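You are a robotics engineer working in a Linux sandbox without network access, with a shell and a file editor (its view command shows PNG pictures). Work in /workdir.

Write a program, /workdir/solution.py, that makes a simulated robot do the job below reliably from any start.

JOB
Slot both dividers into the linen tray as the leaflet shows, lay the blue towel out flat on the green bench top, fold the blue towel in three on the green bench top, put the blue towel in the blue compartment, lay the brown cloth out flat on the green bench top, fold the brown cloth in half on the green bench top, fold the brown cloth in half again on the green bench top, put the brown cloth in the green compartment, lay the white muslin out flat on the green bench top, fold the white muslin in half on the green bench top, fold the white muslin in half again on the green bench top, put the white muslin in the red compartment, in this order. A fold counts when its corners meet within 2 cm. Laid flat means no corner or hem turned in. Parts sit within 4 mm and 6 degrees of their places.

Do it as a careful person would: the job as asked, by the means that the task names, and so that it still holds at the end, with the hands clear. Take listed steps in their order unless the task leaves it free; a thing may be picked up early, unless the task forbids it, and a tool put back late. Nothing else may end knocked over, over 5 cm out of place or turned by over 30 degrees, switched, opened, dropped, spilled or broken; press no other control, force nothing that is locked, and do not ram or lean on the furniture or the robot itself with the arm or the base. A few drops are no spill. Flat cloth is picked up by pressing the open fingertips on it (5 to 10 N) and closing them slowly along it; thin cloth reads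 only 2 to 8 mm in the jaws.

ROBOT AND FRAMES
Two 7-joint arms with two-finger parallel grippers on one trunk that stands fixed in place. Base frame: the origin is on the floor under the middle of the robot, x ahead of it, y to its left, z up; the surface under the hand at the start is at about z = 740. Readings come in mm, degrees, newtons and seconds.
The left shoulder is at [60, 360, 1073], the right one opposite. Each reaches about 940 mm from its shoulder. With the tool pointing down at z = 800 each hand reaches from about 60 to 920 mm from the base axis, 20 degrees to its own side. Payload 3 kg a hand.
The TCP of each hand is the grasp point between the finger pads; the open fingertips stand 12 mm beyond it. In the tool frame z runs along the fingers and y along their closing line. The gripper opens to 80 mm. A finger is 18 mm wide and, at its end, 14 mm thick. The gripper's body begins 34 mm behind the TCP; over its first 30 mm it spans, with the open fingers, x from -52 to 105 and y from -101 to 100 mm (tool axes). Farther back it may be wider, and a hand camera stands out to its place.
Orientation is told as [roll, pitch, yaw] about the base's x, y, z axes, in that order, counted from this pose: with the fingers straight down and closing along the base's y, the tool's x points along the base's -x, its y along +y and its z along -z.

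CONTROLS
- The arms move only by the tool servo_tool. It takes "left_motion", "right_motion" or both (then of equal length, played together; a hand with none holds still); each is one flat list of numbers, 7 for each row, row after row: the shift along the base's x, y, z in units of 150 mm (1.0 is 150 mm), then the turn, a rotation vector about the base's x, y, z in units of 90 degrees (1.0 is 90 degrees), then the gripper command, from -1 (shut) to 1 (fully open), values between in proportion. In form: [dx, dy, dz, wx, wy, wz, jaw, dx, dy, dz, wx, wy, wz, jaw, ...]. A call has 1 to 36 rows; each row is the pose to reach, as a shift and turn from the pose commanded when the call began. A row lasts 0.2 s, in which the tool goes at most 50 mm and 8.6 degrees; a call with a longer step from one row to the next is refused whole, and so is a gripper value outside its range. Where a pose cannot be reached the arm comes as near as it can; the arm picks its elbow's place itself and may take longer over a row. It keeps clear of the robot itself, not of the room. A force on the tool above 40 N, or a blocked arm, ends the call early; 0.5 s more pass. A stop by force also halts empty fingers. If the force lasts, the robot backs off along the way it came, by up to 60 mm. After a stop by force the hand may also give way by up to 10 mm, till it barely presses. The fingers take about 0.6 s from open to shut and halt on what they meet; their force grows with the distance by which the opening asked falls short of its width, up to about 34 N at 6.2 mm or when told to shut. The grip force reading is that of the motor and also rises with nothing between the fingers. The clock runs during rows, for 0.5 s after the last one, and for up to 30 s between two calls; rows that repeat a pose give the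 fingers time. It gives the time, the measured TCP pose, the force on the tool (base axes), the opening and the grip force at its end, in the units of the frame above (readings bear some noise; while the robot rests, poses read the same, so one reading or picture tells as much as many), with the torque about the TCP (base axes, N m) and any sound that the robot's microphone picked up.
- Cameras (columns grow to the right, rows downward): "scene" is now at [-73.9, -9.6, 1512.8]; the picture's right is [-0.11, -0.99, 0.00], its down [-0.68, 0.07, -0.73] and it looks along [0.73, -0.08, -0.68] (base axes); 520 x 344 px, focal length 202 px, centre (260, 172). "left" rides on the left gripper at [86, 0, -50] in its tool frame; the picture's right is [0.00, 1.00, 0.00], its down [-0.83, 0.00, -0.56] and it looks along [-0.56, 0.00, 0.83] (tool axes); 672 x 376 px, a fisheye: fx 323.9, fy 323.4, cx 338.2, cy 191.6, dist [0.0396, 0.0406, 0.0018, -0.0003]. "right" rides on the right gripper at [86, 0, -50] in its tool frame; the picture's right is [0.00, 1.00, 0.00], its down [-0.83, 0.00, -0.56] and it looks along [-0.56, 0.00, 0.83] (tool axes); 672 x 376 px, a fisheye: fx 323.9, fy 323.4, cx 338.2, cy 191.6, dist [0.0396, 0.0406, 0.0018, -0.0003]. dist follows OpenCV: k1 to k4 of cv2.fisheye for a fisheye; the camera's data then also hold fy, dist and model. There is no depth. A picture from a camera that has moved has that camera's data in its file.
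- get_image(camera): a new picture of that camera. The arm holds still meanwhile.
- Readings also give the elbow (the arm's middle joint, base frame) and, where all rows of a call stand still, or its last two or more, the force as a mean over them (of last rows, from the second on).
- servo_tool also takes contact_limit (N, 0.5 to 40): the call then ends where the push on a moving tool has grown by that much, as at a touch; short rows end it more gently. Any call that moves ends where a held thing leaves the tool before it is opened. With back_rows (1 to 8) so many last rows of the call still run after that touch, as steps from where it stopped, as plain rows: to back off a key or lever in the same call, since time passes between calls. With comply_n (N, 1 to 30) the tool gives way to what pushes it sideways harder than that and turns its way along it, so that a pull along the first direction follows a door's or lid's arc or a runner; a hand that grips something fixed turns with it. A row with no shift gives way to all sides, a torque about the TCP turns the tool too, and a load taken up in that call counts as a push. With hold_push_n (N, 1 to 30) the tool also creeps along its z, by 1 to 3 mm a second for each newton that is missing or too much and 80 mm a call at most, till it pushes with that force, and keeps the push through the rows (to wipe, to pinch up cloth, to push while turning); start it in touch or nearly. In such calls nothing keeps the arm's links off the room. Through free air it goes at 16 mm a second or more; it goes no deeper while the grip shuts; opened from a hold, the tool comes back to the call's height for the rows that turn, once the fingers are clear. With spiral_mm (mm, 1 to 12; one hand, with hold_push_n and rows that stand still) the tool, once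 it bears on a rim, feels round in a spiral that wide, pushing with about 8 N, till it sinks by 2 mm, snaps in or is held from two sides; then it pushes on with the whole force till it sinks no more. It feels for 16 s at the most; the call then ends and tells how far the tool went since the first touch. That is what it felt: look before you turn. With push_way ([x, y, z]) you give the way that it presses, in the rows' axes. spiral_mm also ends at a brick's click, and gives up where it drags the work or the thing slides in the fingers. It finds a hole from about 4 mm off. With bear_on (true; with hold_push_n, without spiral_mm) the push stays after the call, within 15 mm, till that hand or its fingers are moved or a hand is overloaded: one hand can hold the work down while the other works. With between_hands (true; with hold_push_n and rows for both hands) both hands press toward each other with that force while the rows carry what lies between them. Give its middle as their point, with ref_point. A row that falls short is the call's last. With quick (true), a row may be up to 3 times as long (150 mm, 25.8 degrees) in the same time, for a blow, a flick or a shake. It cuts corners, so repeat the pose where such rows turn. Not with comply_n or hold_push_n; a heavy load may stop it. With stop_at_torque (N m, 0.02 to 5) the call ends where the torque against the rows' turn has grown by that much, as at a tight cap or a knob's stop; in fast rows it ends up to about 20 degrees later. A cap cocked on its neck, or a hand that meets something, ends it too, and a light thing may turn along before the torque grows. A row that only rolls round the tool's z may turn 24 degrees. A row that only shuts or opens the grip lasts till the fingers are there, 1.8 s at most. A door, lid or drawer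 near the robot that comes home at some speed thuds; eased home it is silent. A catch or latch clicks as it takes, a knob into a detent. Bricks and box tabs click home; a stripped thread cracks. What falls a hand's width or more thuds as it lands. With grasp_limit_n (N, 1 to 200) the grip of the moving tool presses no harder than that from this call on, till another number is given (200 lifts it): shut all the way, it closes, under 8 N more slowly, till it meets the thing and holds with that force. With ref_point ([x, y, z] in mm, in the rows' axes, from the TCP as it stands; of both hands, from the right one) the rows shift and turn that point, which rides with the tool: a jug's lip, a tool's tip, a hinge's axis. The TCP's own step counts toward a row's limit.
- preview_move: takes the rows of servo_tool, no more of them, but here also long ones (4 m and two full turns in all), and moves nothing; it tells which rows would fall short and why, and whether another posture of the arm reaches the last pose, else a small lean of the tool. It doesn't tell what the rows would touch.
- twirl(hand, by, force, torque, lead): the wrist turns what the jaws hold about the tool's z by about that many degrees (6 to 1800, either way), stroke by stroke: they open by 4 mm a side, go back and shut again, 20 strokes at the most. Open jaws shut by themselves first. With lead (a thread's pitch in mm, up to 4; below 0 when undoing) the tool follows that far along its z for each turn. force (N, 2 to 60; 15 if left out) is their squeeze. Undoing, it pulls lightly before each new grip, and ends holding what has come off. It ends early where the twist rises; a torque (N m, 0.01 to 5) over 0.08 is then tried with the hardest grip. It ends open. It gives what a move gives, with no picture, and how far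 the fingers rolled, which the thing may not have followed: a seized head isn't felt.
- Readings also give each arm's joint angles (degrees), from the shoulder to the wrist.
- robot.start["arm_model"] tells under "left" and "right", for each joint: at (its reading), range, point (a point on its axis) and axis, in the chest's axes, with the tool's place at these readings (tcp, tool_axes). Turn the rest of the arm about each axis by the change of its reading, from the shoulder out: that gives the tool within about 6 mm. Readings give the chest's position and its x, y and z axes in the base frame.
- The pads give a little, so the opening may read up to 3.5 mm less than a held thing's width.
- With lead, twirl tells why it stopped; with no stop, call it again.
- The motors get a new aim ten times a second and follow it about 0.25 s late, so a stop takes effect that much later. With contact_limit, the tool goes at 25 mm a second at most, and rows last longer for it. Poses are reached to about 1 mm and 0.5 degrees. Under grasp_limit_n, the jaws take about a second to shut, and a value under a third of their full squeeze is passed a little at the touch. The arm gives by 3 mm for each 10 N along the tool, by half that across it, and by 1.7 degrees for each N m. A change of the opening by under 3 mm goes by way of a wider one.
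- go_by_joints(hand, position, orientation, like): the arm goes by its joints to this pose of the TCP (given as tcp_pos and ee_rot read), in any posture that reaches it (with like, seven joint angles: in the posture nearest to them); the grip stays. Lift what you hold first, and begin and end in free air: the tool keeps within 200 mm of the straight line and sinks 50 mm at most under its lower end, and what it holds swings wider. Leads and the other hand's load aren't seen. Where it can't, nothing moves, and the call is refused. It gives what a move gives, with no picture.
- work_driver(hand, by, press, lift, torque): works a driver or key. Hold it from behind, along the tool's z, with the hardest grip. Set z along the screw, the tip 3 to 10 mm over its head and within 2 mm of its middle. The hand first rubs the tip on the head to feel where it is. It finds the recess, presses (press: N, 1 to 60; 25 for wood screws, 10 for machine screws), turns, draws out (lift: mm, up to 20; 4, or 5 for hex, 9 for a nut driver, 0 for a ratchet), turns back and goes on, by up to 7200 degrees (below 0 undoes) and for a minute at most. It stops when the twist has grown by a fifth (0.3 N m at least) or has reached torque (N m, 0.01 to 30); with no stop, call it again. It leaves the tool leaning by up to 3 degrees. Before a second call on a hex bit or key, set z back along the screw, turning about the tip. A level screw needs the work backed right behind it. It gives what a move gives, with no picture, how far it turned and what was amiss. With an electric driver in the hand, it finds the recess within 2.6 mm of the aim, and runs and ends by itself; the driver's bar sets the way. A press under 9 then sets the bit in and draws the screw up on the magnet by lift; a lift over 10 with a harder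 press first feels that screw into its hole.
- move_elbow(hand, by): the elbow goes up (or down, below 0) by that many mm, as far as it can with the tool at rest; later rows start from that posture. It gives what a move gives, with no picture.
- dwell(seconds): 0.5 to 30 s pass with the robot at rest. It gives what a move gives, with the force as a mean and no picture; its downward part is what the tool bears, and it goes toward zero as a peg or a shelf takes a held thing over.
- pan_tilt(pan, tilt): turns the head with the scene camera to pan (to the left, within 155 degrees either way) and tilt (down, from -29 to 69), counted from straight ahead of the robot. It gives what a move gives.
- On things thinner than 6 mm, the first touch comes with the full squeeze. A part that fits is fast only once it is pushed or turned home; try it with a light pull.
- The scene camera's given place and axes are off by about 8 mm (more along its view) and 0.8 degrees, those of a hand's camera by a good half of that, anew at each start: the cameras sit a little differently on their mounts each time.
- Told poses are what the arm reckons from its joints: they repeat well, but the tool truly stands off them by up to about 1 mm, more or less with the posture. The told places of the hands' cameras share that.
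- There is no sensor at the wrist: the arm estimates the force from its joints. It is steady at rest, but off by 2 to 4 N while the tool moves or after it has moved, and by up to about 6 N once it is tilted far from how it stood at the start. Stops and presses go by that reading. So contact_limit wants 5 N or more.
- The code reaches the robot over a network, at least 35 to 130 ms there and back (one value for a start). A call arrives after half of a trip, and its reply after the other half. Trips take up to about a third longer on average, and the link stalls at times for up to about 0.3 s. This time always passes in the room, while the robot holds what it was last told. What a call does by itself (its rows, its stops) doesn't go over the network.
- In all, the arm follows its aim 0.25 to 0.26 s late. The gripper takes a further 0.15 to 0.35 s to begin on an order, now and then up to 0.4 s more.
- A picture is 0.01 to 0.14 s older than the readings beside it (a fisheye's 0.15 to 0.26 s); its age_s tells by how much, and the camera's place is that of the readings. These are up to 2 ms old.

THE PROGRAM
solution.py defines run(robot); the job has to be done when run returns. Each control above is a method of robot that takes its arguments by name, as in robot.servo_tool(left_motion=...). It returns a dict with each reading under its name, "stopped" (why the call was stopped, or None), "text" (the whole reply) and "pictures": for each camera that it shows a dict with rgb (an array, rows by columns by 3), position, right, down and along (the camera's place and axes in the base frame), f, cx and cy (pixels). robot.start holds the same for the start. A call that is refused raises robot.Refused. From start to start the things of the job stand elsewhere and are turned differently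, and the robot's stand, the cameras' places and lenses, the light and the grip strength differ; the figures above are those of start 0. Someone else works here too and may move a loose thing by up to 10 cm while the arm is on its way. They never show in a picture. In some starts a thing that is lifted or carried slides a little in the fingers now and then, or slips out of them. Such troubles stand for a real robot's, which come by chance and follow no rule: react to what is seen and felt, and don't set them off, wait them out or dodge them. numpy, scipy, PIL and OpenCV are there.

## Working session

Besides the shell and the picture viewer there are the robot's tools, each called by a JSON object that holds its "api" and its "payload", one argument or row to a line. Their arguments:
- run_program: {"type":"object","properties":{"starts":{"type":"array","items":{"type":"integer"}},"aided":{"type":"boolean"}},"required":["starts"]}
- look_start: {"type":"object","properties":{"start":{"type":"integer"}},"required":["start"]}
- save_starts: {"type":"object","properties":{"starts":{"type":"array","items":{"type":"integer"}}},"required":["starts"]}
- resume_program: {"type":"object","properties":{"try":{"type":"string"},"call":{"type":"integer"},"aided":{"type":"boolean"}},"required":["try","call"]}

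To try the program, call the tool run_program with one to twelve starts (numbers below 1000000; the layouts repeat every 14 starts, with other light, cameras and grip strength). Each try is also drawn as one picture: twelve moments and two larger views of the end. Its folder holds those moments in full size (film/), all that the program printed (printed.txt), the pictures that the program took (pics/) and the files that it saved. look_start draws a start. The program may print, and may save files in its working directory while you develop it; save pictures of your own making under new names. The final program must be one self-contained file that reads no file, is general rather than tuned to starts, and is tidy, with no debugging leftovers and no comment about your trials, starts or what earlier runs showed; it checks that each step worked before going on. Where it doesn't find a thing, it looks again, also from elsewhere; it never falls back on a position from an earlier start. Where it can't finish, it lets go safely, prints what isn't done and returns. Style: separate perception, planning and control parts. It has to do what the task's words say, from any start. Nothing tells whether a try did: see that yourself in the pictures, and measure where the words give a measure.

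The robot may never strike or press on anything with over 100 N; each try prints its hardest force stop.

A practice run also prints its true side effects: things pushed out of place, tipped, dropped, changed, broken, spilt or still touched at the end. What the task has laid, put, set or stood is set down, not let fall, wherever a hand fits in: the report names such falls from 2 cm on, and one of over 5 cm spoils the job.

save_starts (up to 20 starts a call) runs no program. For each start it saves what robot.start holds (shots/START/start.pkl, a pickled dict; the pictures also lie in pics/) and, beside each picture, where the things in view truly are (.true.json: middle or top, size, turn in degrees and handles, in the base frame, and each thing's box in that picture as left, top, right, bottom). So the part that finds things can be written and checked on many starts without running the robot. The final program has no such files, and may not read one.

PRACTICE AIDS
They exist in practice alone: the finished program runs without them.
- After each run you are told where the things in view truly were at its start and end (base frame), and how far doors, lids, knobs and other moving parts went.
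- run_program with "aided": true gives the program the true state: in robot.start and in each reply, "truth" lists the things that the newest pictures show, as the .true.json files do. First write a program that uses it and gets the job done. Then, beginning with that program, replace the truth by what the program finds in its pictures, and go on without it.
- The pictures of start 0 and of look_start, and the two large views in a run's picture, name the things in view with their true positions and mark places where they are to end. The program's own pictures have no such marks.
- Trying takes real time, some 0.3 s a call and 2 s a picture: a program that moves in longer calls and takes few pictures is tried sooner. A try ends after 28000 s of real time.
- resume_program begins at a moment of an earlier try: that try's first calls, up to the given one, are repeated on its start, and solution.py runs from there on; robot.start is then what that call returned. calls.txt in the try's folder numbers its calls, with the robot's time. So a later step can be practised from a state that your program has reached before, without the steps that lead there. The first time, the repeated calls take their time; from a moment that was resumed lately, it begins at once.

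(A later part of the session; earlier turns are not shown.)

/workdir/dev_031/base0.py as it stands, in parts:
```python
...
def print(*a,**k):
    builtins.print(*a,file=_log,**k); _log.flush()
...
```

```bash
cd /workdir; cat dev/p3c_fold.py dev/p5a_job.py; cat dev/mont.py
```

```text
def parking_path(start, goal, height):
    """The left hand's way to take a pinched cloth to a goal, round whatever lies before that."""
    marks = ((start.xy + 0.3 * (goal - start.xy) * [1.0, 0.0], height), ((goal[0] - 15, start.xy[1] + 30), height),
             (goal - [10.0, 0.0], height), (goal + [0.0, 10.0], 52.0))
    return [start.shifted(up=60)] + [reaching("left", Pose(at_height(xy, BENCH_Z + up), opening=0.0)) for xy, up in marks]


def slide_frames(outline, pivot, shift, turn):
    """The frames that a cloth passes through as it slides and turns, clear of what stands behind it."""
    frames = []
    for share in np.linspace(0, 1, 7 if abs(turn) >= 20 else 2):
        frame = Frame(pivot + share * shift, share * turn)
        beyond = frame.world(outline.rim - pivot)[:, 0].max() - BACK_LIMIT
        frames.append(Frame(frame.origin - [max(beyond, 0.0) * (share > 0), 0.0], frame.yaw))
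    return frames


def sliding_path(hand, spot, yaw, frames):
    """A hand's poses with its shut fingertips on a spot that rides with the frames; or None."""
    poses = [Pose(at_height(frame.world(spot), BENCH_Z + FINGERTIP), yaw + frame.yaw, opening=6.0) for frame in frames]
    far = leant_to_reach(hand, max(poses, key=lambda pose: dist(pose.xy, SHOULDER[hand][:2])), most=17.5, margin=4.0)
    if far is None or min(pose.xy[0] for pose in poses) < 552:
        return None
    return [pose.but(lean=far.lean).at_z(BENCH_Z + fingertip_depth(far)) for pose in poses]


def paired_paths(outline, pivot, frames, ahead=0.0):
    """The poses in which two hands, far apart on an open cloth, take it through frames; or None."""
    options = itertools.product((150, 135, 120, 105, 92), (0, -20, 20, -40, -60), (0, -20, 20), (0, -15, 15))
    for radius, dx, dy, skew in sorted(options, key=lambda o: np.abs(o[1:]).sum() - o[0]):
        turn = 90.0 - frames[-1].yaw / 2 + skew
        spots = {hand: outline.middle + [ahead + dx, dy] + SIDE[hand] * radius * heading(turn) for hand in HANDS}
        if outline.grid.at(outline.depth, list(spots.values())).min() > 24:
            paths = {hand: sliding_path(hand, spot - pivot, turn - 90.0 - 90.0 * SIDE[hand], frames)
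                     for hand, spot in spots.items()}
            if all(paths.values()):
                return paths
    return None


def ironing_paths(outline, out, back, turn):
    """Two hands' poses for sliding a cloth by `out`, over the bench's edge, and then to `back`.

    What is turned in falls open there, and the edge smooths it as it comes back.
    """
    frames = [Frame(outline.middle, 0.0)] + [Frame(outline.middle + shift, turn) for shift in (out, back)]
    return paired_paths(outline, outline.middle, frames, np.ptp(outline.rim[:, 0]) / 8)


def smoothing_strokes(corners, middle):
    """Strokes of the shut fingers that press a left and a right corner down, by hand.

    Each is a start and an end. Where there is room, both hands stroke at once.
    """
    strokes = {}
    for hand, corner in zip(HANDS, corners):
        outward = unit(corner - middle)
        end = best_pinch(pinch_options(hand, corner - 14 * outward, bearing(outward), 0.0, play=90), -60.0 * SIDE[hand])
        if end:
            strokes[hand] = end.shifted(-min(dist(corner, middle) / 3, 60.0) * outward), end
    if len(strokes) == 2 and clearance({hand: start for hand, (start, _) in strokes.items()}) > 15:
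        return [strokes]
    return [{hand: stroke} for hand, stroke in strokes.items()]


def shove_paths(outline, pivot, frames):
    """The poses in which one hand's open fingertips take a cloth through frames; or None.

    To slide the cloth they bear near its leading edge, to turn it far they bear on its middle.
    """
    turn, ways = frames[-1].yaw, [heading(outline.box()[0].yaw + 90 * k) for k in range(4)]
    twisting, way = abs(turn) >= 20, max(ways, key=lambda way: way @ (frames[-1].origin - pivot))
    spot = outline.foothold(0 * way if twisting else way)
    for nearer in np.arange(0.0, 200.0, 20.0):
        if outline.grid.at(outline.depth, [spot - [nearer, 0.0]])[0] < 12:
            return None
        places = [frame.world(spot - [nearer, 0.0] - pivot) for frame in frames]
        options = []
        for hand, line in itertools.product(HANDS, (0.0, 90.0) if twisting else (0.0,)):
            far = max(places, key=lambda xy: dist(xy, SHOULDER[hand][:2]))
            low, high = yaw_range(hand, places[-1])
            for cost, pose in pinch_options(hand, far, bearing(way) + line, 76.0):
                if low < pose.yaw + turn < high and cost < (0.01 if twisting else 1.2):
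                    cost += abs(pose.yaw + turn / 2 + 30 * SIDE[hand]) / 400 - SIDE[hand] * far[1] / 500
                    options.append((cost, {hand: [pose.shifted(xy - far).but(yaw=pose.yaw + frame.yaw)
                                                  for xy, frame in zip(places, frames)]}))
        if options:
            return min(options, key=lambda option: option[0])[1]
    return None


# Taking a hem at the bench's edge: the hand's pitch, and how far the lower finger keeps from the edge
CLAMP_PITCH, EDGE_CLEARANCE = 55.0, 2.5
# How far in from the hem the upper fingertip bears, for folding and for carrying all layers
FOLD_BITE, STOW_BITE = 21.0, 28.0
CLAMP_SINK = 2.5


def hem_pose(hand, position, pitch, toe=0.0, opening=0.0):
    """A pose that points `pitch` ahead of straight down and closes in that same upright plane.

    The camera is on the outer side, and `toe` points the fingers toward the other hand.
    """
    sideways = Pose(np.zeros(3), -90.0 * SIDE[hand], (0.0, -SIDE[hand] * toe))
    return Pose.from_axes(position, rotation([0.0, -pitch, 0.0]) @ sideways.axes, sideways.yaw, opening)


def hem_pose_in_reach(hand, position, least_pitch, toe=0.0):
    poses = [hem_pose(hand, position, pitch, toe) for pitch in np.arange(least_pitch, 92, 2.0)]
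    return next((pose for pose in poses if in_reach(hand, pose, 2.0)), poses[0])


def edge_x(bench, y):
    """Where the bench's near edge is."""
    return bench.world([-BENCH_RIM, bench.local([bench.origin[0], y])[1]])[0]


def clamp_path(hand, bench, hem, layers, bite, toe):
    """The poses in which the fingers take a hem that lies at the bench's edge, without creasing it.

    The upper fingertip bears on the cloth and draws it over the edge, while the lower one rises
    before the edge. Gives the pose with the fingers just clear of the cloth, and the last one.
    """
    pitch = np.radians(CLAMP_PITCH)
    fingers, across = np.array([np.sin(pitch), 0, -np.cos(pitch)]), np.array([np.cos(pitch), 0, np.sin(pitch)])
    face, top = edge_x(bench, hem[1]) - EDGE_CLEARANCE, BENCH_Z + 0.8 * (1 + layers)

    def pose(x, z, slack):
        opening = (x - face) / across[0]
        position = np.array([x, hem[1], z]) - (FINGERTIP + 0.13 * toe) * fingers - opening / 2 * across
        return hem_pose(hand, position, CLAMP_PITCH, toe, min(opening + slack, FULLY_OPEN))

    return (pose(np.clip(hem[0] + bite, face + 6, face + 41), top - CLAMP_SINK, 5 + 2.5 * CLAMP_SINK),
            pose(face, top, 0.0).shifted((-0.5, 0.0), up=1.0))


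def raising_path(hand, start, share, depth, toe):
    """The first half of the low arc on which a clamped hem is carried over that share of the depth.

    It ends where the camera sees the cloth's far edge.
    """
    marks = ((0.03, 28, 58), (0.12, 52, 42), (0.28, 70, 18), (0.48, 76, -4) if share == 1 else (0.6, 78, 14))
    return [hem_pose_in_reach(hand, at_height(start + [done * share * depth, 0.0], BENCH_Z + up), pitch, toe)
            for done, up, pitch in marks]


def lowering_path(hand, goal, toe):
    """The second half: it ends where the hem, once let go, falls on `goal`."""
    marks = ((70, 66, -20), (42, 52, -28), (28, 40, -28))
    return [hem_pose_in_reach(hand, at_height(goal - [short, 0.0], BENCH_Z + up), pitch, toe)
            for short, up, pitch in marks]


def stowing_paths(start, length, aside, tray, cloth, turn_over):
    """The right hand's ways to hang a folded cloth up by its front, to carry it past its
    compartment, and to draw it in over the far wall, so that its layers trail evenly.

    The cloth's middle is `aside` to the left of the fingers.
    """
    def pose(xy, z, pitch, yaw):
        poses = (Pose(at_height(xy - [back, 0.0], z), yaw, (steeper, 0.0), 0.0)
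                 for back in np.arange(0.0, 300.0, 5.0) for steeper in np.arange(pitch, 66.0, 2.5))
        return next(pose for pose in poses if in_reach("right", pose, 2.0))

    yaw = -90.0 if turn_over else 90.0
    wall = tray.world((TRAY_INNER_HALF if cloth.place[0] >= 0 else -DIVIDER_THICKNESS / 2, cloth.place[1]))
    room, top = 2 * dist(wall, tray.world(cloth.place)), TRAY_FLOOR_Z + DIVIDER_HEIGHT
    hanging, end = top + length + 26, (room + length) / 2 - STOW_BITE - 13
    lift = [pose(start + [0.1 * length, 0], BENCH_Z + 0.5 * length, 45, 90.0),
            pose(start + [0.55 * length, 0], hanging, 5, 90.0)]
    marks = ((-12, hanging, 35), (-12, top + length - 32, 35), (0.24 * end, top + 0.72 * length - 22, 40),
             (0.53 * end, top + 0.36 * length - 10, 32), (0.81 * end, top + 6, 16), (end, top - 15, 5))
    lay = [pose(wall - short * heading(tray.yaw) - [0.0, aside * yaw / 90], z, pitch, yaw) for short, z, pitch in marks]
    return lift, [pose(np.array([680.0, lay[0].xy[1]]), hanging, 5, yaw), lay[0]], lay[1:]


def tray_pinch(spot, tray):
    """The right hand's pose for pinching near a spot in or by the tray, clear of its walls; or None."""
    local = tray.local(spot)
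    if np.abs(local).max() > TRAY_HALF:
        axis = int(np.argmax(np.abs(local)))
        places = [(90.0 * axis, local * max((TRAY_HALF + 22) / abs(local[axis]), 1.0))]
    else:
        places = [(turn, np.clip(local, np.add(box[::2], margins), np.subtract(box[1::2], margins)))
                  for box in PATCHES.values() for turn, margins in ((0.0, (14, 38)), (90.0, (38, 14)))]
    turn, local = min(places, key=lambda place: dist(place[1], local))
    options = pinch_options("right", tray.world(local), tray.yaw + turn, 44.0, floor=TRAY_FLOOR_Z)
    return best_pinch([(cost, pose) for cost, pose in options if cost < 0.25], 90.0)


# ----------------------------------------------------------------------------------------------
# The job
# ----------------------------------------------------------------------------------------------

class Workplace:
    """The robot, and where the bench and the tray stand."""

    def __init__(self, robot):
        self.arms = Arms(robot)
        self.eyes = Eyes(robot, self.arms)
        self.tray = self.bench = self.clear_spot = None

    def survey(self):
        """Find the bench and the tray, and learn how the cameras sit on the hands."""
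        for x, aside, tilt in ((600, 0, 20), (520, 120, 28), (600, -120, 20)):
            first = self.eyes.views_from({"left": camera_pose((x, 200 + aside, 1200), 0, tilt),
                                          "right": camera_pose((x, -400 - aside, 1200), 0, tilt)})
            for hand, view in first.items():
                self.eyes.cameras[hand].learn_cast(view)
            tray, bench = spot_tray(first["right"]), spot_bench(first["left"])
            if tray and bench:
                break
        else:
            raise GiveUp("the tray or the bench is not to be seen")
        views = list(first.values())
        for poses in survey_poses(tray, bench):
            views += self.eyes.views_from(poses).values()
        self.tray, self.bench, error = calibrate(views, list(self.eyes.cameras.values()), tray, bench)
        log("survey", self.tray, self.bench, error, [c.mount for c in self.eyes.cameras.values()])  # DEV
        __import__("pickle").dump((self.tray.__dict__, self.bench.__dict__, {h: c.__dict__ for h, c in self.eyes.cameras.items()}), open("cal.pkl", "wb"))  # DEV
        if error > 1.0:
            raise Setback("the views of the tray do not agree")
        self.arms.travel({"left": waiting_pose("left")})

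    def report(self, news):
        print(f"{self.arms.clock:5.0f} s  {news}")

    def persist(self, step, tries, recover=None):
        """Run a step till it meets no setback; the last try's setback is passed on."""
        for _ in range(tries - 1):
            try:
                return step()
            except Setback as setback:
                log("SETBACK", setback)  # DEV
                self.report(f"Trying again: {setback}.")
                self.arms.let_go()
                if recover:
                    recover()
        return step()

    def view_from(self, pose):
        return self.eyes.views_from({"right": pose})["right"]

    def look_at_tray(self, pose):
        """Bring the tray's frame up to date, and give the view."""
        view = self.view_from(pose)
        tray = find_tray(view, self.tray)
        if tray is None:
            wide = self.view_from(camera_pose(at_height(self.tray.origin, BENCH_Z + 430), 180.0, 5.0))
            self.tray = find_tray(wide, self.tray) or self.tray
            view = self.view_from(pose)
            tray = find_tray(view, self.tray)
        self.tray = tray or self.tray
        log("tray", self.tray, truth("linen tray"))  # DEV
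        return view

    def look_into_tray(self, local):
        """Like look_at_tray, from above a place in the tray's frame."""
        return self.look_at_tray(camera_pose(at_height(self.tray.world(local), BENCH_Z + 330), -90.0, 3.0))


class DividerWork:
    """Takes one divider from the bench and slots it into the tray."""
    CARRYING_Z = BENCH_Z + 130

    def __init__(self, place, divider):
        self.place, self.arms, self.divider = place, place.arms, divider
        self.handled, self.heights = False, itertools.cycle((240, 275))

    def run(self):
        self.place.persist(self.try_once, 8)
        self.place.report(f"The {self.divider.name} sits in its slots.")

    def try_once(self):
        place, divider = self.place, self.divider
        if self.handled:
            view = place.look_at_tray(pose_beside(place.tray))
            if sits_in_slots(view, divider, place.tray):
                return
            if stands_over_slots(view, divider, place.tray):
                self.take_out()
        rough = self.search()
        place.look_at_tray(pose_above(place.tray.world(divider.place), 240, divider))
        view = place.view_from(pose_above(rough.origin, next(self.heights), divider))
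        frame = find_divider(view, divider, place.tray, place.bench)
        log("fine", frame, truth(self.divider.name))  # DEV
        if frame is None:
            raise Setback(f"the {divider.name} is no longer where it was")
        place.clear_spot = place.clear_spot or frame
        self.handled = True
        self.insert(frame, self.take(divider_grasp(divider, frame)))
        if not sits_in_slots(place.look_at_tray(pose_beside(place.tray)), divider, place.tray):
            raise Setback(f"the {divider.name} does not sit in its slots")
        log("SEATED", truth(divider.name))  # DEV

    def search(self):
        place = self.place
        for local in ((30 + self.divider.turn, 300), (100, 500), (-50, 330), (100, 700)):
            view = place.view_from(pose_above(place.tray.world(local), 380, self.divider))
            rough = spot_divider(view, self.divider, place.tray, place.bench)
            log("rough", rough)  # DEV
            if rough:
                return rough
        raise Setback(f"the {self.divider.name} is not to be seen standing on the bench")

    def take(self, grasp):
        if grasp is None:
            raise GiveUp(f"the {self.divider.name} is out of reach")
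        above = grasp.but(position=grasp.position - 50 * grasp.axes[:, 2])
        self.arms.travel({"right": above}, BENCH_Z + 100)
        if self.arms.follow({"right": [grasp]}, GENTLE, settle=1, contact_limit=15):
            raise Setback(f"the fingers came down on something beside the {self.divider.name}")
        self.arms.shut(["right"])
        if not 6 < self.arms.width("right") < 13:
            raise Setback(f"the fingers missed the {self.divider.name}")
        return grasp.but(opening=0.0)

    def insert(self, frame, grasp):
        arms, tray = self.arms, self.place.tray
        seat = moved_with(grasp, frame, divider_place(self.divider, tray), TRAY_FLOOR_Z - BENCH_Z)
        over, *entering = insertion_path(self.divider, seat, tray)
        lifted = grasp.but(position=grasp.position - 20 * grasp.axes[:, 2]).at_z(self.CARRYING_Z)
        arms.go({"right": [lifted, over.at_z(self.CARRYING_Z), over]}, settle=1)
        arms.follow({"right": entering}, CREEP, settle=1, contact_limit=14)
        log("entered", arms.pose["right"].position - entering[-1].position)  # DEV
        arms.follow({"right": [entering[-1].at_z(seat.position[2] - 8)]}, SLOW, contact_limit=8)
        log("sunk", arms.pose["right"].position - seat.position)  # DEV
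        if arms.width("right") < 6:
            raise Setback(f"the {self.divider.name} slipped from the fingers")
        if arms.pose["right"].position[2] > seat.position[2] + 9:
            self.put_back(frame, grasp)
            raise Setback(f"the {self.divider.name} did not find its slots")
        arms.set_openings({"right": [36.0]})
        arms.go({"right": [arms.pose["right"].shifted(up=60)]})

    def take_out(self):
        """Put a divider back that stands askew over its slots."""
        frame = divider_place(self.divider, self.place.tray)
        grasp = divider_grasp(self.divider, frame)
        self.take(grasp and grasp.shifted(up=17))
        self.put_back(frame, grasp)
        self.arms.let_go()

    def put_back(self, frame, grasp):
        """Stand the divider where the long one stood; pressing it down also levels it."""
        arms, back = self.arms, drawn_into_reach("right", moved_with(grasp, frame, self.place.clear_spot))
        arms.go({"right": [arms.pose["right"].at_z(self.CARRYING_Z), back.at_z(self.CARRYING_Z), back.shifted(up=35)]})
        arms.follow({"right": [back.shifted(up=-15)]}, SLOW, contact_limit=18)
import sys
from PIL import Image, ImageDraw
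# usage: mont.py out cols scale files...
out,cols,sc=sys.argv[1],int(sys.argv[2]),float(sys.argv[3])
fs=sys.argv[4:]
ims=[Image.open(f).convert('RGB') for f in fs]
w=int(max(i.width for i in ims)*sc); h=int(max(i.height for i in ims)*sc)
W=Image.new('RGB',(cols*w,((len(ims)+cols-1)//cols)*h))
for k,im in enumerate(ims):
    im=im.resize((int(im.width*sc),int(im.height*sc)),Image.LANCZOS)
    ImageDraw.Draw(im).text((2,2),fs[k].split('/')[-1][:-4],fill=(255,255,0))
    W.paste(im,((k%cols)*w,(k//cols)*h))
W.save(out)
```

```bash
cd /workdir; for s in 102 110; do echo == $s; ls runs/036_start$s/pics/*.png | sed 's/.*\///' | tail -130 | head -60| tr '\n' ' '; echo; done;  sed -n '620,660p' runs/036_start102/calls.txt | tr '\n' ';'; grep -c get_image runs/036_start102/calls.txt; ls runs/036_start102/pics/*.png | wc -l;  ls runs/036_start102/ runs/036_start102/film
```

```text
== 102
498_left.png 499_right.png 514_left.png 515_right.png 529_left.png 530_right.png 537_left.png 538_right.png 545_left.png 546_right.png 569_left.png 570_right.png 577_left.png 578_right.png 586_left.png 587_right.png 596_left.png 597_right.png 613_left.png 614_right.png 621_left.png 622_right.png 629_left.png 630_right.png 639_left.png 640_right.png 656_left.png 657_right.png 659_right.png 667_left.png 668_right.png 675_left.png 676_right.png 689_left.png 690_right.png 692_left.png 693_right.png 695_left.png 696_right.png 699_left.png 700_right.png 702_left.png 703_right.png 705_left.png 706_right.png 708_right.png 710_left.png 711_right.png 713_left.png 714_right.png 716_left.png 717_right.png 720_left.png 721_right.png 723_left.png 724_right.png 726_left.png 727_right.png 729_right.png 731_left.png 
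== 110
574_right.png 582_left.png 583_right.png 590_left.png 591_right.png 614_left.png 615_right.png 622_left.png 623_right.png 630_left.png 631_right.png 640_left.png 641_right.png 657_left.png 658_right.png 665_left.png 666_right.png 673_left.png 674_right.png 685_left.png 686_right.png 701_left.png 702_right.png 704_right.png 712_left.png 713_right.png 721_left.png 722_right.png 735_left.png 736_right.png 738_right.png 745_left.png 746_right.png 759_left.png 760_right.png 762_left.png 763_right.png 765_left.png 766_right.png 769_left.png 770_right.png 772_left.png 773_right.png 775_left.png 776_right.png 778_right.png 780_left.png 781_right.png 783_left.png 784_right.png 786_left.png 787_right.png 790_left.png 791_right.png 793_left.png 794_right.png 796_left.png 797_right.png 799_right.png 801_left.png 
620 1053.3 s get_image;621 1053.3 s get_image;622 1056.9 s servo_tool;623 1058.6 s servo_tool;624 1060.2 s servo_tool;625 1065.2 s servo_tool;626 1065.9 s servo_tool;627 1066.7 s servo_tool;628 1068.7 s servo_tool;629 1069.8 s servo_tool;630 1070.8 s servo_tool;631 1071.7 s servo_tool;632 1074.9 s servo_tool;633 1074.9 s get_image;634 1075.0 s get_image;635 1076.9 s servo_tool;636 1077.0 s get_image;637 1077.0 s get_image;638 1079.3 s servo_tool;639 1079.3 s get_image;640 1079.4 s get_image;641 1080.5 s servo_tool;642 1082.1 s servo_tool;643 1082.2 s get_image;644 1082.2 s get_image;645 1084.0 s servo_tool;646 1084.0 s get_image;647 1084.1 s get_image;648 1086.1 s servo_tool;649 1086.2 s get_image;650 1086.2 s get_image;651 1088.7 s servo_tool;652 1088.8 s get_image;653 1091.3 s servo_tool;654 1091.4 s get_image;655 1091.4 s get_image;656 1093.4 s servo_tool;657 1093.5 s get_image;658 1093.5 s get_image;659 1095.6 s servo_tool;660 1095.6 s get_image;230
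233
runs/036_start102/:
calls.txt
film
film.png
pics
printed.txt
solution.py

runs/036_start102/film:
00_0s.png
01_44s.png
02_87s.png
03_147s.png
04_212s.png
05_293s.png
06_407s.png
07_559s.png
08_733s.png
09_905s.png
10_1059s.png
11_1197s.png
```

```bash
cd /workdir; P=runs/036_start102/pics; Q=runs/036_start110/pics; python3 dev/mont.py /tmp/a.png 3 0.75 $P/657_right.png $P/668_right.png $P/676_right.png $P/690_right.png runs/036_start102/film/10_1059s.png  $P/689_left.png $Q/702_right.png $Q/713_right.png $Q/722_right.png $Q/736_right.png $Q/746_right.png $Q/760_right.png
```

```text
(no output)
```

View /tmp/a.png

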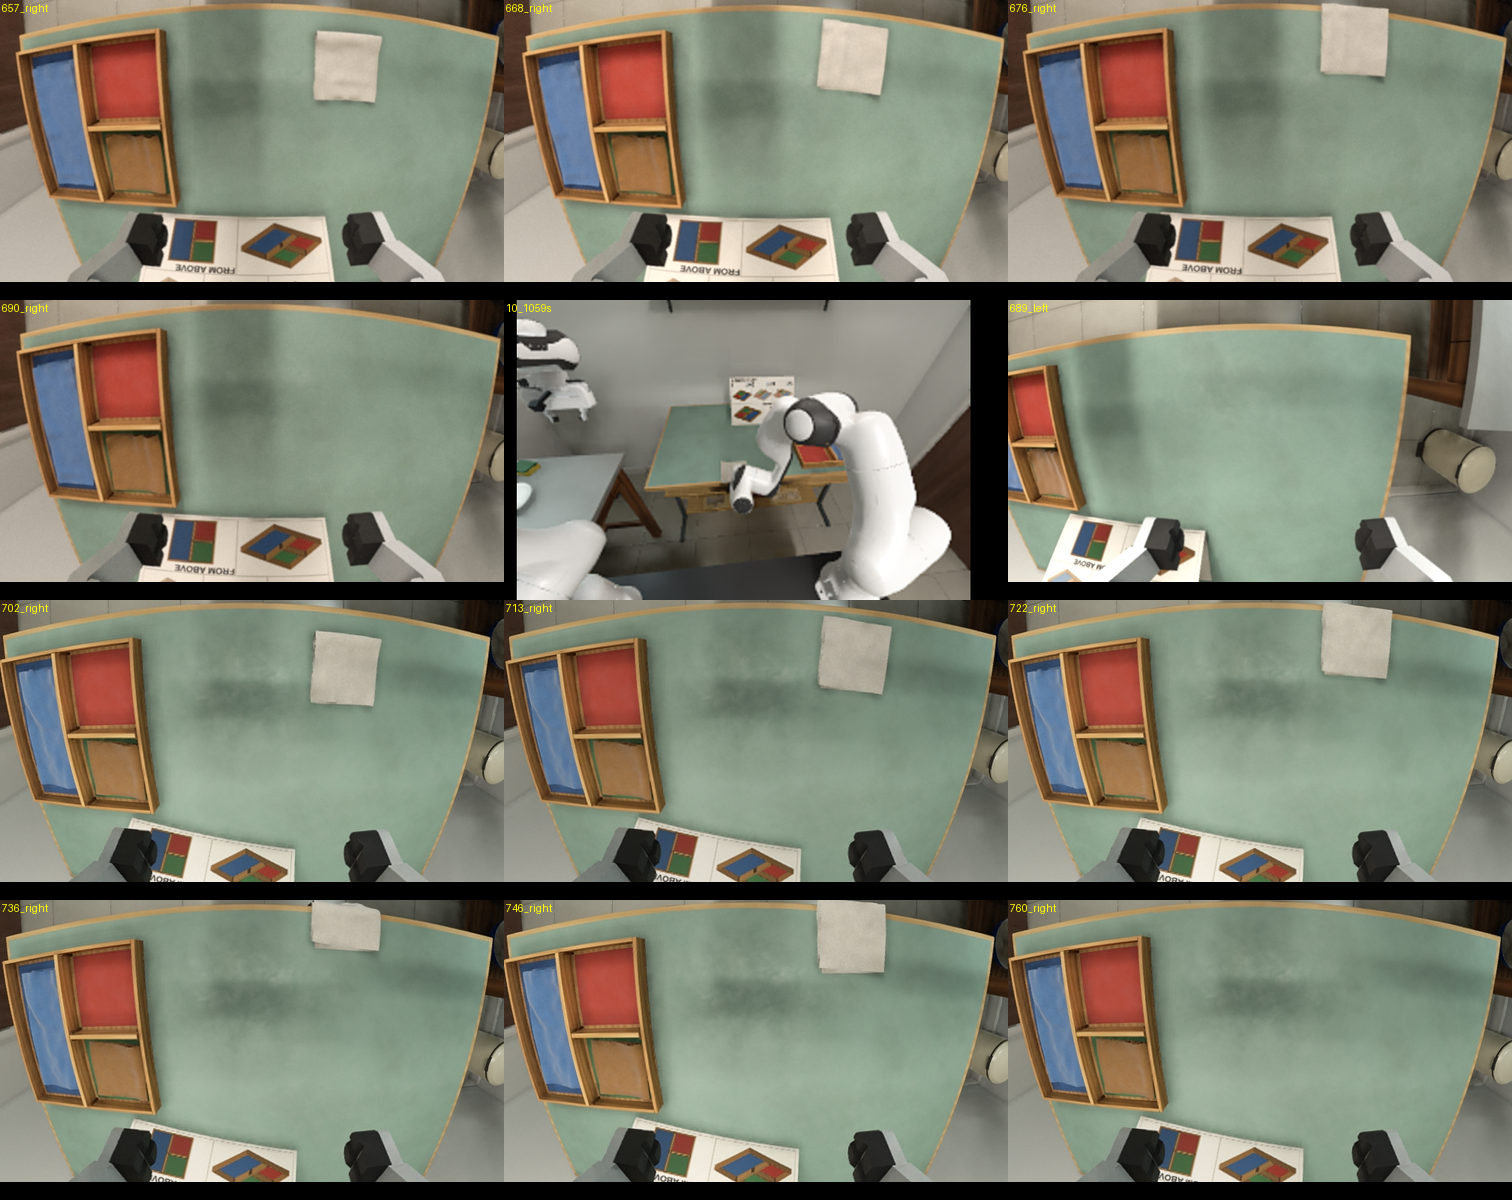

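```bash
cd /workdir; cat dev/e_dev.py | head -90; for d in runs/03[1235]_start*; do echo -n "$(basename $d): "; grep -a -E "peek.*clamp|clamp " $d/log.txt | sed -E 's/.*clamp//' | cut -c1-60 | tr '\n' '|' | cut -c1-400; echo; done | head -20
```

```text
LAYOUT=[(500.5,125.8),(649.6,164.5),(479.3,75.6),(406.3,58.1),(554.2,154.3),(605.7,121.4),(549.4,37.2),(477.4,80.9),(623.3,107.9),(582.6,138.3),(481.6,61.6),(532.2,137.7),(480.0,70.7),(406.4,56.1)]
def layout(robot): return int(np.argmin([dist(robot.start['left_tcp_pos'][:2],q) for q in LAYOUT]))
X,Y=np.eye(2)
def scene(p,name,tag=''):
    p.eyes.robot.get_image(camera='scene'); log(tag,truth(name))
def feasible(p,paths):
    a=p.arms; rows=a._rows(paths,(400,60),0)
    r=a.robot.preview_move(**{h+'_motion':a._motion(h,rows[:,i]) for i,h in enumerate(paths)})
    ok='fall short' not in r['text']
    if not ok: log('preview',r['text'][:240].replace('\n',' '))
    return ok
def label(cloth,tip):
    K=truth(cloth.name,'own_corners')
    if K is None: return None
    d=np.linalg.norm(K[:,:2]-tip.xy,axis=1); i=int(np.argmin(d))
    return i if d[i]<14 and K[i][2]<765 else None
def cams(p,name,tag,hands=HANDS):
    for h in hands: p.eyes.view(h)
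    scene(p,name,tag)
PEEK=False
def peek(arms,hands,tag):
    log(tag,{h:(arms.width(h),arms.squeeze(h),arms.pose[h].position,np.array(arms.readings[h+'_ft_force'])) for h in hands})
    if PEEK: arms.robot.get_image(camera=list(hands)[-1])
def foldgap(cloth):
    K=truth(cloth.name,'own_corners')
    return None if K is None else [round(dist(K[i],K[j])) for i,j in ((0,1),(2,3),(1,2),(3,0),(0,2),(1,3))]
031_start0:  {'left': (1.8, 34.3, array([515.7,  62.6, 749.5]), array([ | {'left': (2.8, 34.5, array([514. ,  98.6, 750.5]), array([-| {'right': (3.5, 34.3, array([514.7, -35.2, 753.9]), array([| {'left': (1.6, 33.9, array([515.5,  87.4, 751.4]), array([-| {'left': (2.3, 34.0, array([513.1,  18.8, 752. ]), array([-| {'right': (2.3, 33.9, array([515.5, -37.9, 756.5]), array([| {'left': (1.6, 33.8, array([513.9

031_start1:  {'left': (1.8, 44.9, array([513.1, 127.4, 746.2]), array([-| {'left': (7.8, 43.4, array([514.7, 134. , 748.6]), array([-| {'right': (3.1, 45.3, array([515.4,   1.6, 753.7]), array([| {'left': (1.8, 19.4, array([515.5, 122. , 749.9]), array([0| {'left': (2.1, 45.1, array([513.8,  56.6, 752.8]), array([-| {'right': (1.3, 44.8, array([514.9, -21.7, 756. ]), array([|

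031_start10:  {'left': (2.0, 43.8, array([513.1,  98.2, 748.5]), array([-| {'left': (2.5, 43.7, array([514. ,  98.4, 750.4]), array([-| {'right': (3.4, 44.5, array([513.8, -37.9, 754.3]), array([| {'left': (1.6, 44.2, array([514. ,  83.7, 749.5]), array([-| {'left': (2.2, 43.4, array([512.6,  17.7, 752.3]), array([ | {'right': (1.6, 20.4, array([514.7, -50.1, 755.9]), array([|

031_start11:  {'left': (2.0, 33.2, array([513.2,  98.5, 746.5]), array([-| {'left': (2.7, 32.9, array([513.6,  96.6, 751.7]), array([-| {'right': (3.5, 33.3, array([513. , -38.7, 754.3]), array([| {'left': (2.3, 33.2, array([514.3,  84.1, 750.2]), array([ |

031_start2:  {'left': (2.0, 41.5, array([515.9,  96.6, 749.2]), array([ | {'left': (2.5, 40.7, array([513.3, 102.8, 746.4]), array([-| {'right': (3.0, 41.1, array([515.8, -34.6, 754.4]), array([| {'left': (1.8, 19.3, array([513.6,  86.9, 745.9]), array([-| {'left': (2.0, 41.4, array([514.7,  20.9, 752.8]), array([ | {'right': (1.5, 41.3, array([515.2, -64.1, 755.6]), array([|

031_start3: 
031_start4: 
031_start5:  {'left': (1.8, 37.5, array([513.8,  64.1, 747.2]), array([ | {'left': (2.8, 37.3, array([513.9,  98.6, 750.4]), array([ | {'right': (3.2, 37.5, array([516. , -36.4, 753.6]), array([| {'left': (1.6, 37.2, array([514.4,  84.1, 748.6]), array([ | {'left': (2.1, 37.0, array([513.1,  25.4, 750.7]), array([ |

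031_start6:  {'left': (1.8, 32.2, array([514.6,  89.2, 749.1]), array([-| {'left': (9.0, 32.1, array([515.3,  96.7, 751.9]), array([0| {'right': (3.3, 32.0, array([515.8, -34.1, 753.4]), array([| {'left': (1.8, 32.0, array([516.1,  81.3, 751.7]), array([0| {'left': (2.4, 31.9, array([513. ,  20.8, 751. ]), array([0| {'right': (2.7, 32.3, array([515.5, -35.5, 756.4]), array([| {'left': (1.8, 32.2, array([514.3

031_start7:  {'left': (2.0, 27.5, array([513.5,  96. , 746.1]), array([0| {'left': (2.7, 27.2, array([514.8,  96.4, 750. ]), array([-| {'right': (3.4, 26.9, array([514.7, -28.3, 752.7]), array([| {'left': (2.0, 26.8, array([516.8,  83.4, 750.8]), array([0| {'left': (2.0, 26.8, array([513.6,  15.8, 752.8]), array([1|

031_start8:  {'left': (1.9, 28.1, array([516. ,  51.9, 748.7]), array([ | {'left': (9.0, 28.1, array([515.8,  97.6, 751.8]), array([3| {'right': (3.5, 28.0, array([516.1, -36.2, 753.9]), array([| {'left': (1.8, 27.9, array([517.4,  82.5, 750.6]), array([4| {'left': (2.2, 28.0, array([513.6,  15.6, 750.2]), array([3| {'right': (2.9, 27.7, array([515.2, -63. , 755.2]), array([| {'left': (2.1, 28.2, array([515.2
```

```bash
cd /workdir; cat > /tmp/w.py <<'E'
import re,glob
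for d in sorted(glob.glob('runs/03[1235]_start*')):
    out=[]
    for l in open(d+'/log.txt',errors='ignore'):
        if ' clamp {' in l:
            w=re.findall(r"'(left|right)': \(([\d.]+), ([\d.]+)",l)
            out.append('/'.join(x[1]+('*' if float(x[2])<21 else '') for x in w) if len(w)==2 else '['+w[0][1]+('*' if float(w[0][2])<21 else '')+']')
        elif ' laid {' in l:
            w=re.findall(r"'(left|right)': \(([\d.]+), ([\d.]+)",l); out.append('L'+w[0][1])
        elif 'STOWED' in l: out.append('S|')
        elif 'missed its hem' in l: out.append('MISS')
    if out: print(d[5:], ' '.join(out))
E
python3 /tmp/w.py
```

```text
031_start0 1.8/2.3 2.8/2.8 [3.5] L3.5 S| 1.6/1.8 2.3/2.3 [2.3] L2.1 S| 1.6/1.8* 2.3/2.1
031_start1 1.8/1.8 7.8/3.1* [3.1] L3.1 S| 1.8*/1.8 2.1/1.8 [1.3] L0.5 S|
031_start10 2.0/2.0 2.5/8.8 [3.4] L3.4 S| 1.6/1.6 2.2/2.2 [1.6*] L1.6 S|
031_start11 2.0/2.0 2.7/2.7 [3.5] L3.5 S| 2.3/1.6
031_start2 2.0/2.0 2.5/3.0 [3.0] L3.0 S| 1.8*/1.5 2.0/2.0 [1.5] L1.5 S|
031_start5 1.8/1.8 2.8/2.5 [3.2] L3.5 S| 1.6/1.6 2.1/1.8
031_start6 1.8/1.8 9.0/2.7 [3.3] L3.6 S| 1.8/1.8 2.4/2.1 [2.7] L2.7 S| 1.8/1.8 2.1/2.1
031_start7 2.0/2.0 2.7/2.7 [3.4] L3.7 S| 2.0/1.7 2.0/2.0
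031_start8 1.9/1.9 9.0/2.7 [3.5] L3.5 S| 1.8/2.1 2.2/2.1 [2.9] L2.7 S| 2.1/1.8 2.2/2.2 [3.2] L3.4 S|
031_start9 2.1/1.9 2.9/9.9 [3.6] L3.6 S| 1.7/2.5 2.1/2.1 [3.1] L3.1 S| 1.7/1.7 2.1/2.1 [3.1] L3.4 S|
032_start1 1.8/1.8 2.6/2.9 [3.4] L3.1 S| 1.8/1.8* 2.1/2.1 [3.1] L2.9 S| 2.1*/1.8 2.1/2.1
032_start10 2.0/2.0 2.9/2.9 [4.0] L3.2 S| 1.6/1.6 2.2/2.2 [3.2*] L3.2 S| 1.6/1.6 2.2/2.0 [3.1] L2.9 S|
032_start11 2.0/2.0 3.5/9.4 [3.5] L3.1 S| 2.0/2.0 2.3/2.3 [3.1] L3.1 S| 1.6/1.6 2.3/2.3 [3.1] L3.1 S|
032_start12 1.9/1.9 2.6/3.2 [3.5] L3.2 S| 1.9*/1.6 2.2/2.2 [2.9] L2.9 S| 1.9/1.6 2.2/2.2 [3.2] L2.9 S|
032_start6 1.8/1.8 3.3/2.7 [3.6] L3.3 S| 1.8/1.8 2.4/2.1 [3.6] L3.0 S|
033_start14 2.0*/8.8* 10.1/3.1 [4.0*] L3.4 S| 1.8*/2.7 2.2/2.3 [3.4] L3.2 S| 1.8*/1.8* 2.5/2.3* [3.8*] L3.2 S|
033_start15 2.0/3.2 7.0/2.7 [3.4] L3.2 S| 1.8/1.8 2.3/2.2 [3.2] L3.2 S|
033_start16 2.0/2.0 7.8*/2.8 [3.6] L3.6 S| 1.8/1.8 2.2/2.2 [3.0] L3.0 S| 1.8/1.8 2.4/2.2 [3.2] L3.2 S|
033_start17 2.0/2.0 2.7/2.7 2.0/1.7
033_start18 1.9/1.9 3.4/2.7 [3.6] L3.1 S| 1.9/2.1 2.1/2.1 [3.8] L3.4 S| 10.1/1.9 2.3/2.1 [2.9] L3.1 S|
033_start19 2.0/2.6 9.9/3.5 [5.5] L3.5 S|
033_start20 2.0/2.0 8.5/7.5* [3.4] L3.4 S| 1.7/1.7 2.0/2.0 [3.1] L3.1 S| 1.7/1.7 2.0/2.4 [3.1] L3.1 S| 1.7/1.7 1.7/1.7
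033_start21 2.0/2.0* 2.6/3.1 [3.7] L3.3 S| 1.8/1.8 2.2/2.2 [2.9] L2.9 S| 9.5/1.8
033_start22 9.2/2.4 2.7/3.0 1.9/2.4 2.7/3.0 1.9/9.2 2.7/2.7 [3.2] L3.2 S| 1.9/1.9 2.4/2.2 [3.2] L3.0 S|
033_start23 2.5/2.0 5.9/8.7* [3.9] L3.4 S| 2.0/1.7 1.7/1.7 2.5/2.2 [3.4] L3.1 S| 10.9/1.7 2.2/2.2 [3.1] L3.1 S|
033_start26 1.9*/3.2 3.4/4.2* [4.2*] L3.5 S| 1.8*/1.8* 2.2/2.6 [3.8] L3.0 S|
033_start27 1.9/1.9* 7.9/8.9 [3.1] L3.1 S| 1.7/2.0 2.1/2.2 [3.0] L2.9 S| 1.7/1.8 2.2/2.3 [3.1] L3.0 S|
035_start42 1.9/1.9 2.7/2.7 [3.1] L3.1 S| 1.6/1.6 2.2/2.2 [3.1] L2.9 S| 1.8/1.6 2.2/2.2
035_start43 1.9/2.2 3.9/2.8 [4.7] L3.9 S| 1.8/1.8 2.2/2.3 [3.4] L3.0 S| 1.8/2.1
035_start44 2.0/2.0 9.8/2.8 [3.5] L3.2 S| 1.8/1.5 2.2/2.0 [3.2] L3.0 S|
035_start45 2.0/2.0 2.6/2.6 [3.1] L3.1 S| 2.0/1.8 2.2/2.2 [3.1] L3.1 S| 1.8/1.8
035_start46 1.9/1.9 2.7/3.8 1.9/1.9 2.7/2.7 [3.5] L3.2 S| 1.6/1.9 2.2/2.4 [3.0] L3.0 S|
035_start47 1.9/2.1 2.7/7.1 [3.4] L3.1 S| 1.9/1.7 2.3/2.3
035_start48 2.1/2.0 10.6/8.1 [3.5] L3.2 S| 2.1/1.8 2.4/2.3 [3.1] L3.1 S|
035_start49 1.9/1.9 2.7/2.7 [4.6] L3.4 S|
035_start50 1.8/1.8 2.6/2.9 [3.4] L3.1 S| 1.8/1.8 2.1/2.1 [3.1] L3.1 S|
035_start51 2.5/1.8 9.9/3.5 [4.4] L3.5 S| 3.0/3.0 2.8/6.2 [3.9] L3.5 S| 1.8/1.8
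035_start52 2.0/2.0 3.1/2.7 2.3/2.0 3.1/2.7 2.0/2.0 2.0/2.0
035_start53 2.7*/1.9 2.7/8.0 [3.2] L3.1 S| 1.7/1.7 2.0/2.4 [3.1] L2.9 S| 1.7/1.7 2.4/2.7 [2.9] L2.9 S|
```

```bash
cd /workdir; cat > /tmp/c.py <<'E'
import sys
def show(run,t0,t1):
    L=[l.split() for l in open(f'runs/{run}/calls.txt')]
    last=0;o=[]
    for l in L:
        t=float(l[1])
        if t0<=t<=t1: o.append(f"{l[0]}{'i' if l[3]=='get_image' else ''}:{t-last:.1f}")
        last=t
    print(run,' '.join(o))
for a in sys.argv[1:]:
    r,t0,t1=a.split(':'); show(r,float(t0),float(t1))
E
python3 /tmp/c.py 036_start102:1053:1076 036_start102:705:741 036_start110:1166:1230 036_start100:40:60 036_start106:835:860; cat dev/p3a_pose.py
```

```text
036_start102 619:2.5 620i:0.1 621i:0.0 622:3.6 623:1.7 624:1.6 625:5.0 626:0.7 627:0.8 628:2.0 629:1.1 630:1.0 631:0.9 632:3.2 633i:0.0 634i:0.1
036_start102 416:1.0 417:2.6 418i:0.1 419i:0.1 420:3.6 421:1.7 422:1.1 423:4.6 424:1.2 425:0.8 426:2.6 427:5.5 428:3.5 429:1.6 430:1.3 431:3.0 432:1.2 433i:0.0
036_start110 662:2.7 663i:0.1 664i:0.1 665:3.7 666:1.8 667:1.1 668:5.2 669:0.8 670:0.9 671:1.5 672:1.0 673:1.2 674:1.0 675:1.1 676:3.4 677i:0.2 678i:0.1 679:2.7 680i:0.1 681:2.9 682:1.3 683:2.1 684:1.8 685:1.1 686:2.6 687i:0.1 688i:0.1 689:3.7 690:1.8 691:1.1 692:5.1 693:1.3 694:0.9 695:1.2 696:1.4 697:1.0 698:1.1 699:3.3 700i:0.2 701i:0.1 702:1.8
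036_start100 31:7.8 32:1.5 33:1.8 34:1.3 35:1.0 36:3.0 37:1.6 38i:0.2
036_start106 453:2.5 454i:0.0 455i:0.1 456:3.9 457:1.7 458:1.7 459:4.4 460:0.8 461:0.7 462:1.4 463:1.3 464:1.2 465:1.4 466:1.1


# ----------------------------------------------------------------------------------------------
# Planning
# ----------------------------------------------------------------------------------------------

@dataclass(frozen=True, eq=False)
class Pose:
    """A hand's pose and opening.

    At yaw 0 the fingers close along y and the camera is on the robot's side of them. `lean` is
    the level direction in which the fingers point; its length is their angle from the vertical.
    """
    position: np.ndarray
    yaw: float = 0.0
    lean: tuple = (0.0, 0.0)
    opening: float = FULLY_OPEN

    @classmethod
    def from_vector(cls, v):
        return cls(np.array(v[:3]), float(v[3]), np.array(v[4:6]), float(v[6]))

    @classmethod
    def from_axes(cls, position, axes, near_yaw, opening):
        fingers = axes[:, 2]
        lean = unit(fingers[:2]) * np.degrees(np.arccos(np.clip(-fingers[2], -1, 1)))
        upright = rotation([-lean[1], lean[0], 0.0]) @ axes
        yaw = near_yaw + wrap(bearing(-upright[:, 0]) - near_yaw)
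        return cls(np.array(position, float), yaw, lean, opening)

    @property
    def vector(self):
        return np.concatenate([self.position, [self.yaw], self.lean, [self.opening]])

    @property
    def axes(self):
        return rotation([self.lean[1], -self.lean[0], 0]) @ rotation([0, 0, self.yaw]) @ FINGERS_DOWN

    @property
    def xy(self):
        return np.asarray(self.position[:2], float)

    def but(self, **changes):
        return replace(self, **changes)

    def toward(self, other, share):
        return Pose.from_vector(self.vector + share * (other.vector - self.vector))

    def at_z(self, z):
        return self.but(position=at_height(self.position, z))

    def shifted(self, xy=(0.0, 0.0), up=0.0):
        return self.but(position=self.position + np.append(xy, up))


def in_reach(hand, pose, margin=0.0):
    fingers = pose.axes[:, 2]
    to_shoulder = SHOULDER[hand] - pose.position + WRIST_BEHIND_TCP * fingers
    along = to_shoulder @ fingers
    across = np.linalg.norm(to_shoulder - along * fingers)
    return np.hypot(along, across - WRIST_ASIDE) <= WRIST_REACH - margin


def leant_to_reach(hand, pose, direction=None, most=45.0, margin=0.0):
    """The pose with the least extra lean that brings it within reach, or None."""
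    direction = unit(pose.xy - SHOULDER[hand][:2] if direction is None else direction)
    for angle in np.arange(0.0, most + 0.1, 2.5):
        leant = pose.but(lean=pose.lean + angle * direction)
        if in_reach(hand, leant, margin):
            return leant
    return None


def drawn_into_reach(hand, pose):
    """The pose, moved level toward the shoulder as far as need be."""
    step = 5.0 * unit(SHOULDER[hand][:2] - pose.xy)
    moved = (pose.shifted(i * step) for i in range(80))
    return next((p for p in moved if in_reach(hand, p, margin=3.0)), pose)


def yaw_range(hand, xy):
    """The least and the greatest yaw that the wrist allows at a place."""
    return np.sort(bearing(xy - SHOULDER[hand][:2]) + SIDE[hand] * np.array(WRIST_TURN))


def jaw_yaws(hand, xy, yaw):
    """The usable yaws that close the fingers along the same line as `yaw`."""
    low, high = yaw_range(hand, xy)
    return [float(y) for y in wrap(yaw, 180.0) + np.arange(-360, 361, 180) if low <= y <= high]


def jaw_yaw(hand, xy, yaw, liked):
    return min(jaw_yaws(hand, xy, yaw), key=lambda y: abs(y - liked))


def underside(pose):
    """The corners of the gripper's body on the fingers' side."""
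    return pose.position + np.array(GRIPPER_UNDERSIDE) @ pose.axes.T


def clearance(poses):
    """The least distance between the two hands."""
    left, right = (poses[hand].position + HAND_BALLS[:, :3] @ poses[hand].axes.T for hand in HANDS)
    radii = HAND_BALLS[:, 3]
    return (np.linalg.norm(left[:, None] - right, axis=2) - radii[:, None] - radii).min()


def kept_apart(poses, margin=45.0):
    """The two poses, moved away from each other as far as need be."""
    step = 6.0 * unit(poses["left"].xy - poses["right"].xy + [0.0, 1.0])
    for _ in range(40):
        if clearance(poses) >= margin:
            break
        poses = {hand: drawn_into_reach(hand, pose.shifted(SIDE[hand] * step))
                 for hand, pose in poses.items()}
    return poses


def together(steps):
    """A list of poses by hand, as paths by hand."""
    return {hand: [step[hand] for step in steps] for hand in steps[0]}


def route(starts, goals, height):
    """Steps for both hands that keep them apart, and no lower than `height` on the way."""
    def raised(poses):
        return {hand: drawn_into_reach(hand, pose.at_z(max(pose.position[2], height)))
                for hand, pose in poses.items()}

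    first, last = raised(starts), raised(goals)
    way = [{hand: first[hand].toward(last[hand], share).but(opening=goals[hand].opening)
            for hand in HANDS} for share in np.linspace(0, 1, 8)]
    if min(map(clearance, way)) < 45:
        way = [kept_apart(step) for step in way]
    else:
        way = [way[-1]]
    steps = [first] + way + [last, goals]
    return [step for before, step in zip([starts] + steps, steps)
            if any(dist(before[hand].vector, step[hand].vector) > 1 for hand in HANDS)] or [goals]


def camera_pose(place, yaw, tilt):
    """The pose that puts the hand's camera there, looking `tilt` ahead of straight down."""
    pose = Pose(np.zeros(3), yaw, (tilt - CAMERA_SQUINT) * heading(yaw))
    return pose.but(position=np.asarray(place, float) - pose.axes @ CAMERA_IN_TOOL)


def survey_poses(tray, bench):
    """Pairs of poses from which the cameras see the tray and the bench's edges from many sides."""
    left = [((100, -90), 1050, -75, 34), ((100, -270), 1050, 100, 34), ((60, -370), 1100, -50, 34),
            ((120, -170), 910, -90, 20), ((-120, -170), 910, -90, 20)]
    right = [((-55, 245), 1030, -80, 34), ((-15, -165), 1040, 90, 29), ((45, 55), 1060, 150, 34),
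             ((-95, 230), 920, 90, 20), ((-335, 230), 910, 90, 20)]
    return [{"left": camera_pose(at_height(bench.world(l[0]), l[1]), *l[2:]),
             "right": camera_pose(at_height(tray.world(r[0]), r[1]), *r[2:])}
            for l, r in zip(left, right)]


def pose_above(xy, height, divider):
    """The right hand's pose for looking straight down, the picture's width along a divider."""
    return camera_pose(at_height(xy, BENCH_Z + height), 90.0 + divider.turn, 5.0)


def pose_beside(tray):
    """The right hand's pose for looking into the tray from over the red compartment's corner."""
    return camera_pose(at_height(tray.world((-130, 160)), BENCH_Z + 330), tray.yaw - 30, 30.0)


def divider_grasp(divider, frame):
    """The right hand's pose for taking a standing divider, or None.

    Where the divider is far, the hand leans across it; the fingers then tip it to their faces.
    """
    yaw = jaw_yaw("right", frame.origin, frame.yaw, 180.0 - divider.turn)
    across = left_of(heading(yaw))
    across *= np.sign(across @ (frame.origin - SHOULDER["right"][:2]))
    grasps = []
    for offset in divider.holds:
        upright = Pose(at_height(frame.origin + offset * heading(yaw), BENCH_Z + 33), yaw, opening=42.0)
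        grasps.append(leant_to_reach("right", upright, across, most=32.5))
    return min(filter(None, grasps), key=lambda grasp: np.linalg.norm(grasp.lean), default=None)


def divider_place(divider, tray):
    return Frame(tray.world(divider.place), tray.yaw + divider.turn)


def moved_with(grasp, start, goal, up=0.0):
    """The pose in which a divider, taken by `grasp` where it stood at `start`, stands at `goal`."""
    yaw = jaw_yaw("right", goal.origin, goal.yaw, grasp.yaw)
    xy = goal.origin + (grasp.xy - start.origin) @ heading(grasp.yaw) * heading(yaw)
    return Pose(at_height(xy, grasp.position[2] + up), yaw, opening=0.0)


def insertion_path(divider, seat, tray):
    """From over the slots to where both ends of the divider are level between the walls.

    The divider is hardly shorter than the gap. So one end is dipped in first and kept against its
    wall till the other is in: the long divider's heavier end, the short one's at the long divider.
    Each end weaves a little on its way down, so that it drops into the slot if it meets a rib.
    """
    ahead = heading(seat.yaw) * np.sign(unit(tray.origin - seat.xy) @ heading(seat.yaw))
    to_first_end = (tray.world(divider.place) - seat.xy) @ ahead + divider.length / 2
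    rim = TRAY_RIM_Z - TRAY_FLOOR_Z + (4.0 if divider.turn else 1.0)

    def pose(along, up, tilt, weave=0.0, swing=0.0):
        across = weave + swing * to_first_end / divider.length
        return (seat.shifted(along * ahead + across * left_of(ahead), rim + up)
                .but(yaw=seat.yaw - np.degrees(swing / divider.length), lean=-tilt * ahead))

    first_end = [pose(-3.0, up, 3.2, weave=2.5 * (-1) ** k) for k, up in enumerate(np.arange(13.0, 1.0, -1.5))]
    second_end = [pose(5.0, -8.0 - 5.0 * share, 3.2 * (1 - share), swing=4.0 * (-1) ** k)
                  for k, share in enumerate(np.linspace(0.0, 1.0, 8))]
    return [pose(-3.0, 22.0, 3.2), *first_end, pose(4.5, -1.0, 3.2), *second_end, pose(3.0, -16.0, 0.0)]
```

```bash
cd /workdir; python3 /tmp/c.py 036_start103:650:700; ls runs/036_start103/pics/*.png | sed 's/.*\///' | tail -12| tr '\n' ' '; ls runs/036_start103/film; P=runs/036_start103; python3 dev/mont.py /tmp/a.png 3 0.9 $(ls $P/pics/*.png | tail -4) $P/film/10* $P/film/11*
```

```text
036_start103 356:1.2 357:1.1 358:1.0 359:2.5 360i:0.0 361i:0.1 362:4.1 363:1.8 364:2.1 365:5.0 366:0.7 367:0.8 368:1.7 369:3.6 370i:0.0 371i:0.1 372:0.8 373:1.4 374:0.8 375:0.7 376:1.5 377:0.7 378:0.8 379:0.7 380:1.0 381:0.9 382:0.8 383:1.0 384:0.9 385:0.8 386:0.7 387:1.0 388:0.7 389:0.8 390:0.9 391:0.7 392:0.8 393:0.9 394:0.8 395:0.7 396:1.0 397:1.5
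373_left.png 374_right.png 381_left.png 382_right.png 390_left.png 391_right.png 398_left.png 399_right.png 406_left.png 407_right.png 417_left.png 418_right.png 00_0s.png
01_26s.png
02_57s.png
03_100s.png
04_127s.png
05_161s.png
06_205s.png
07_264s.png
08_327s.png
09_451s.png
10_568s.png
11_699s.png
```

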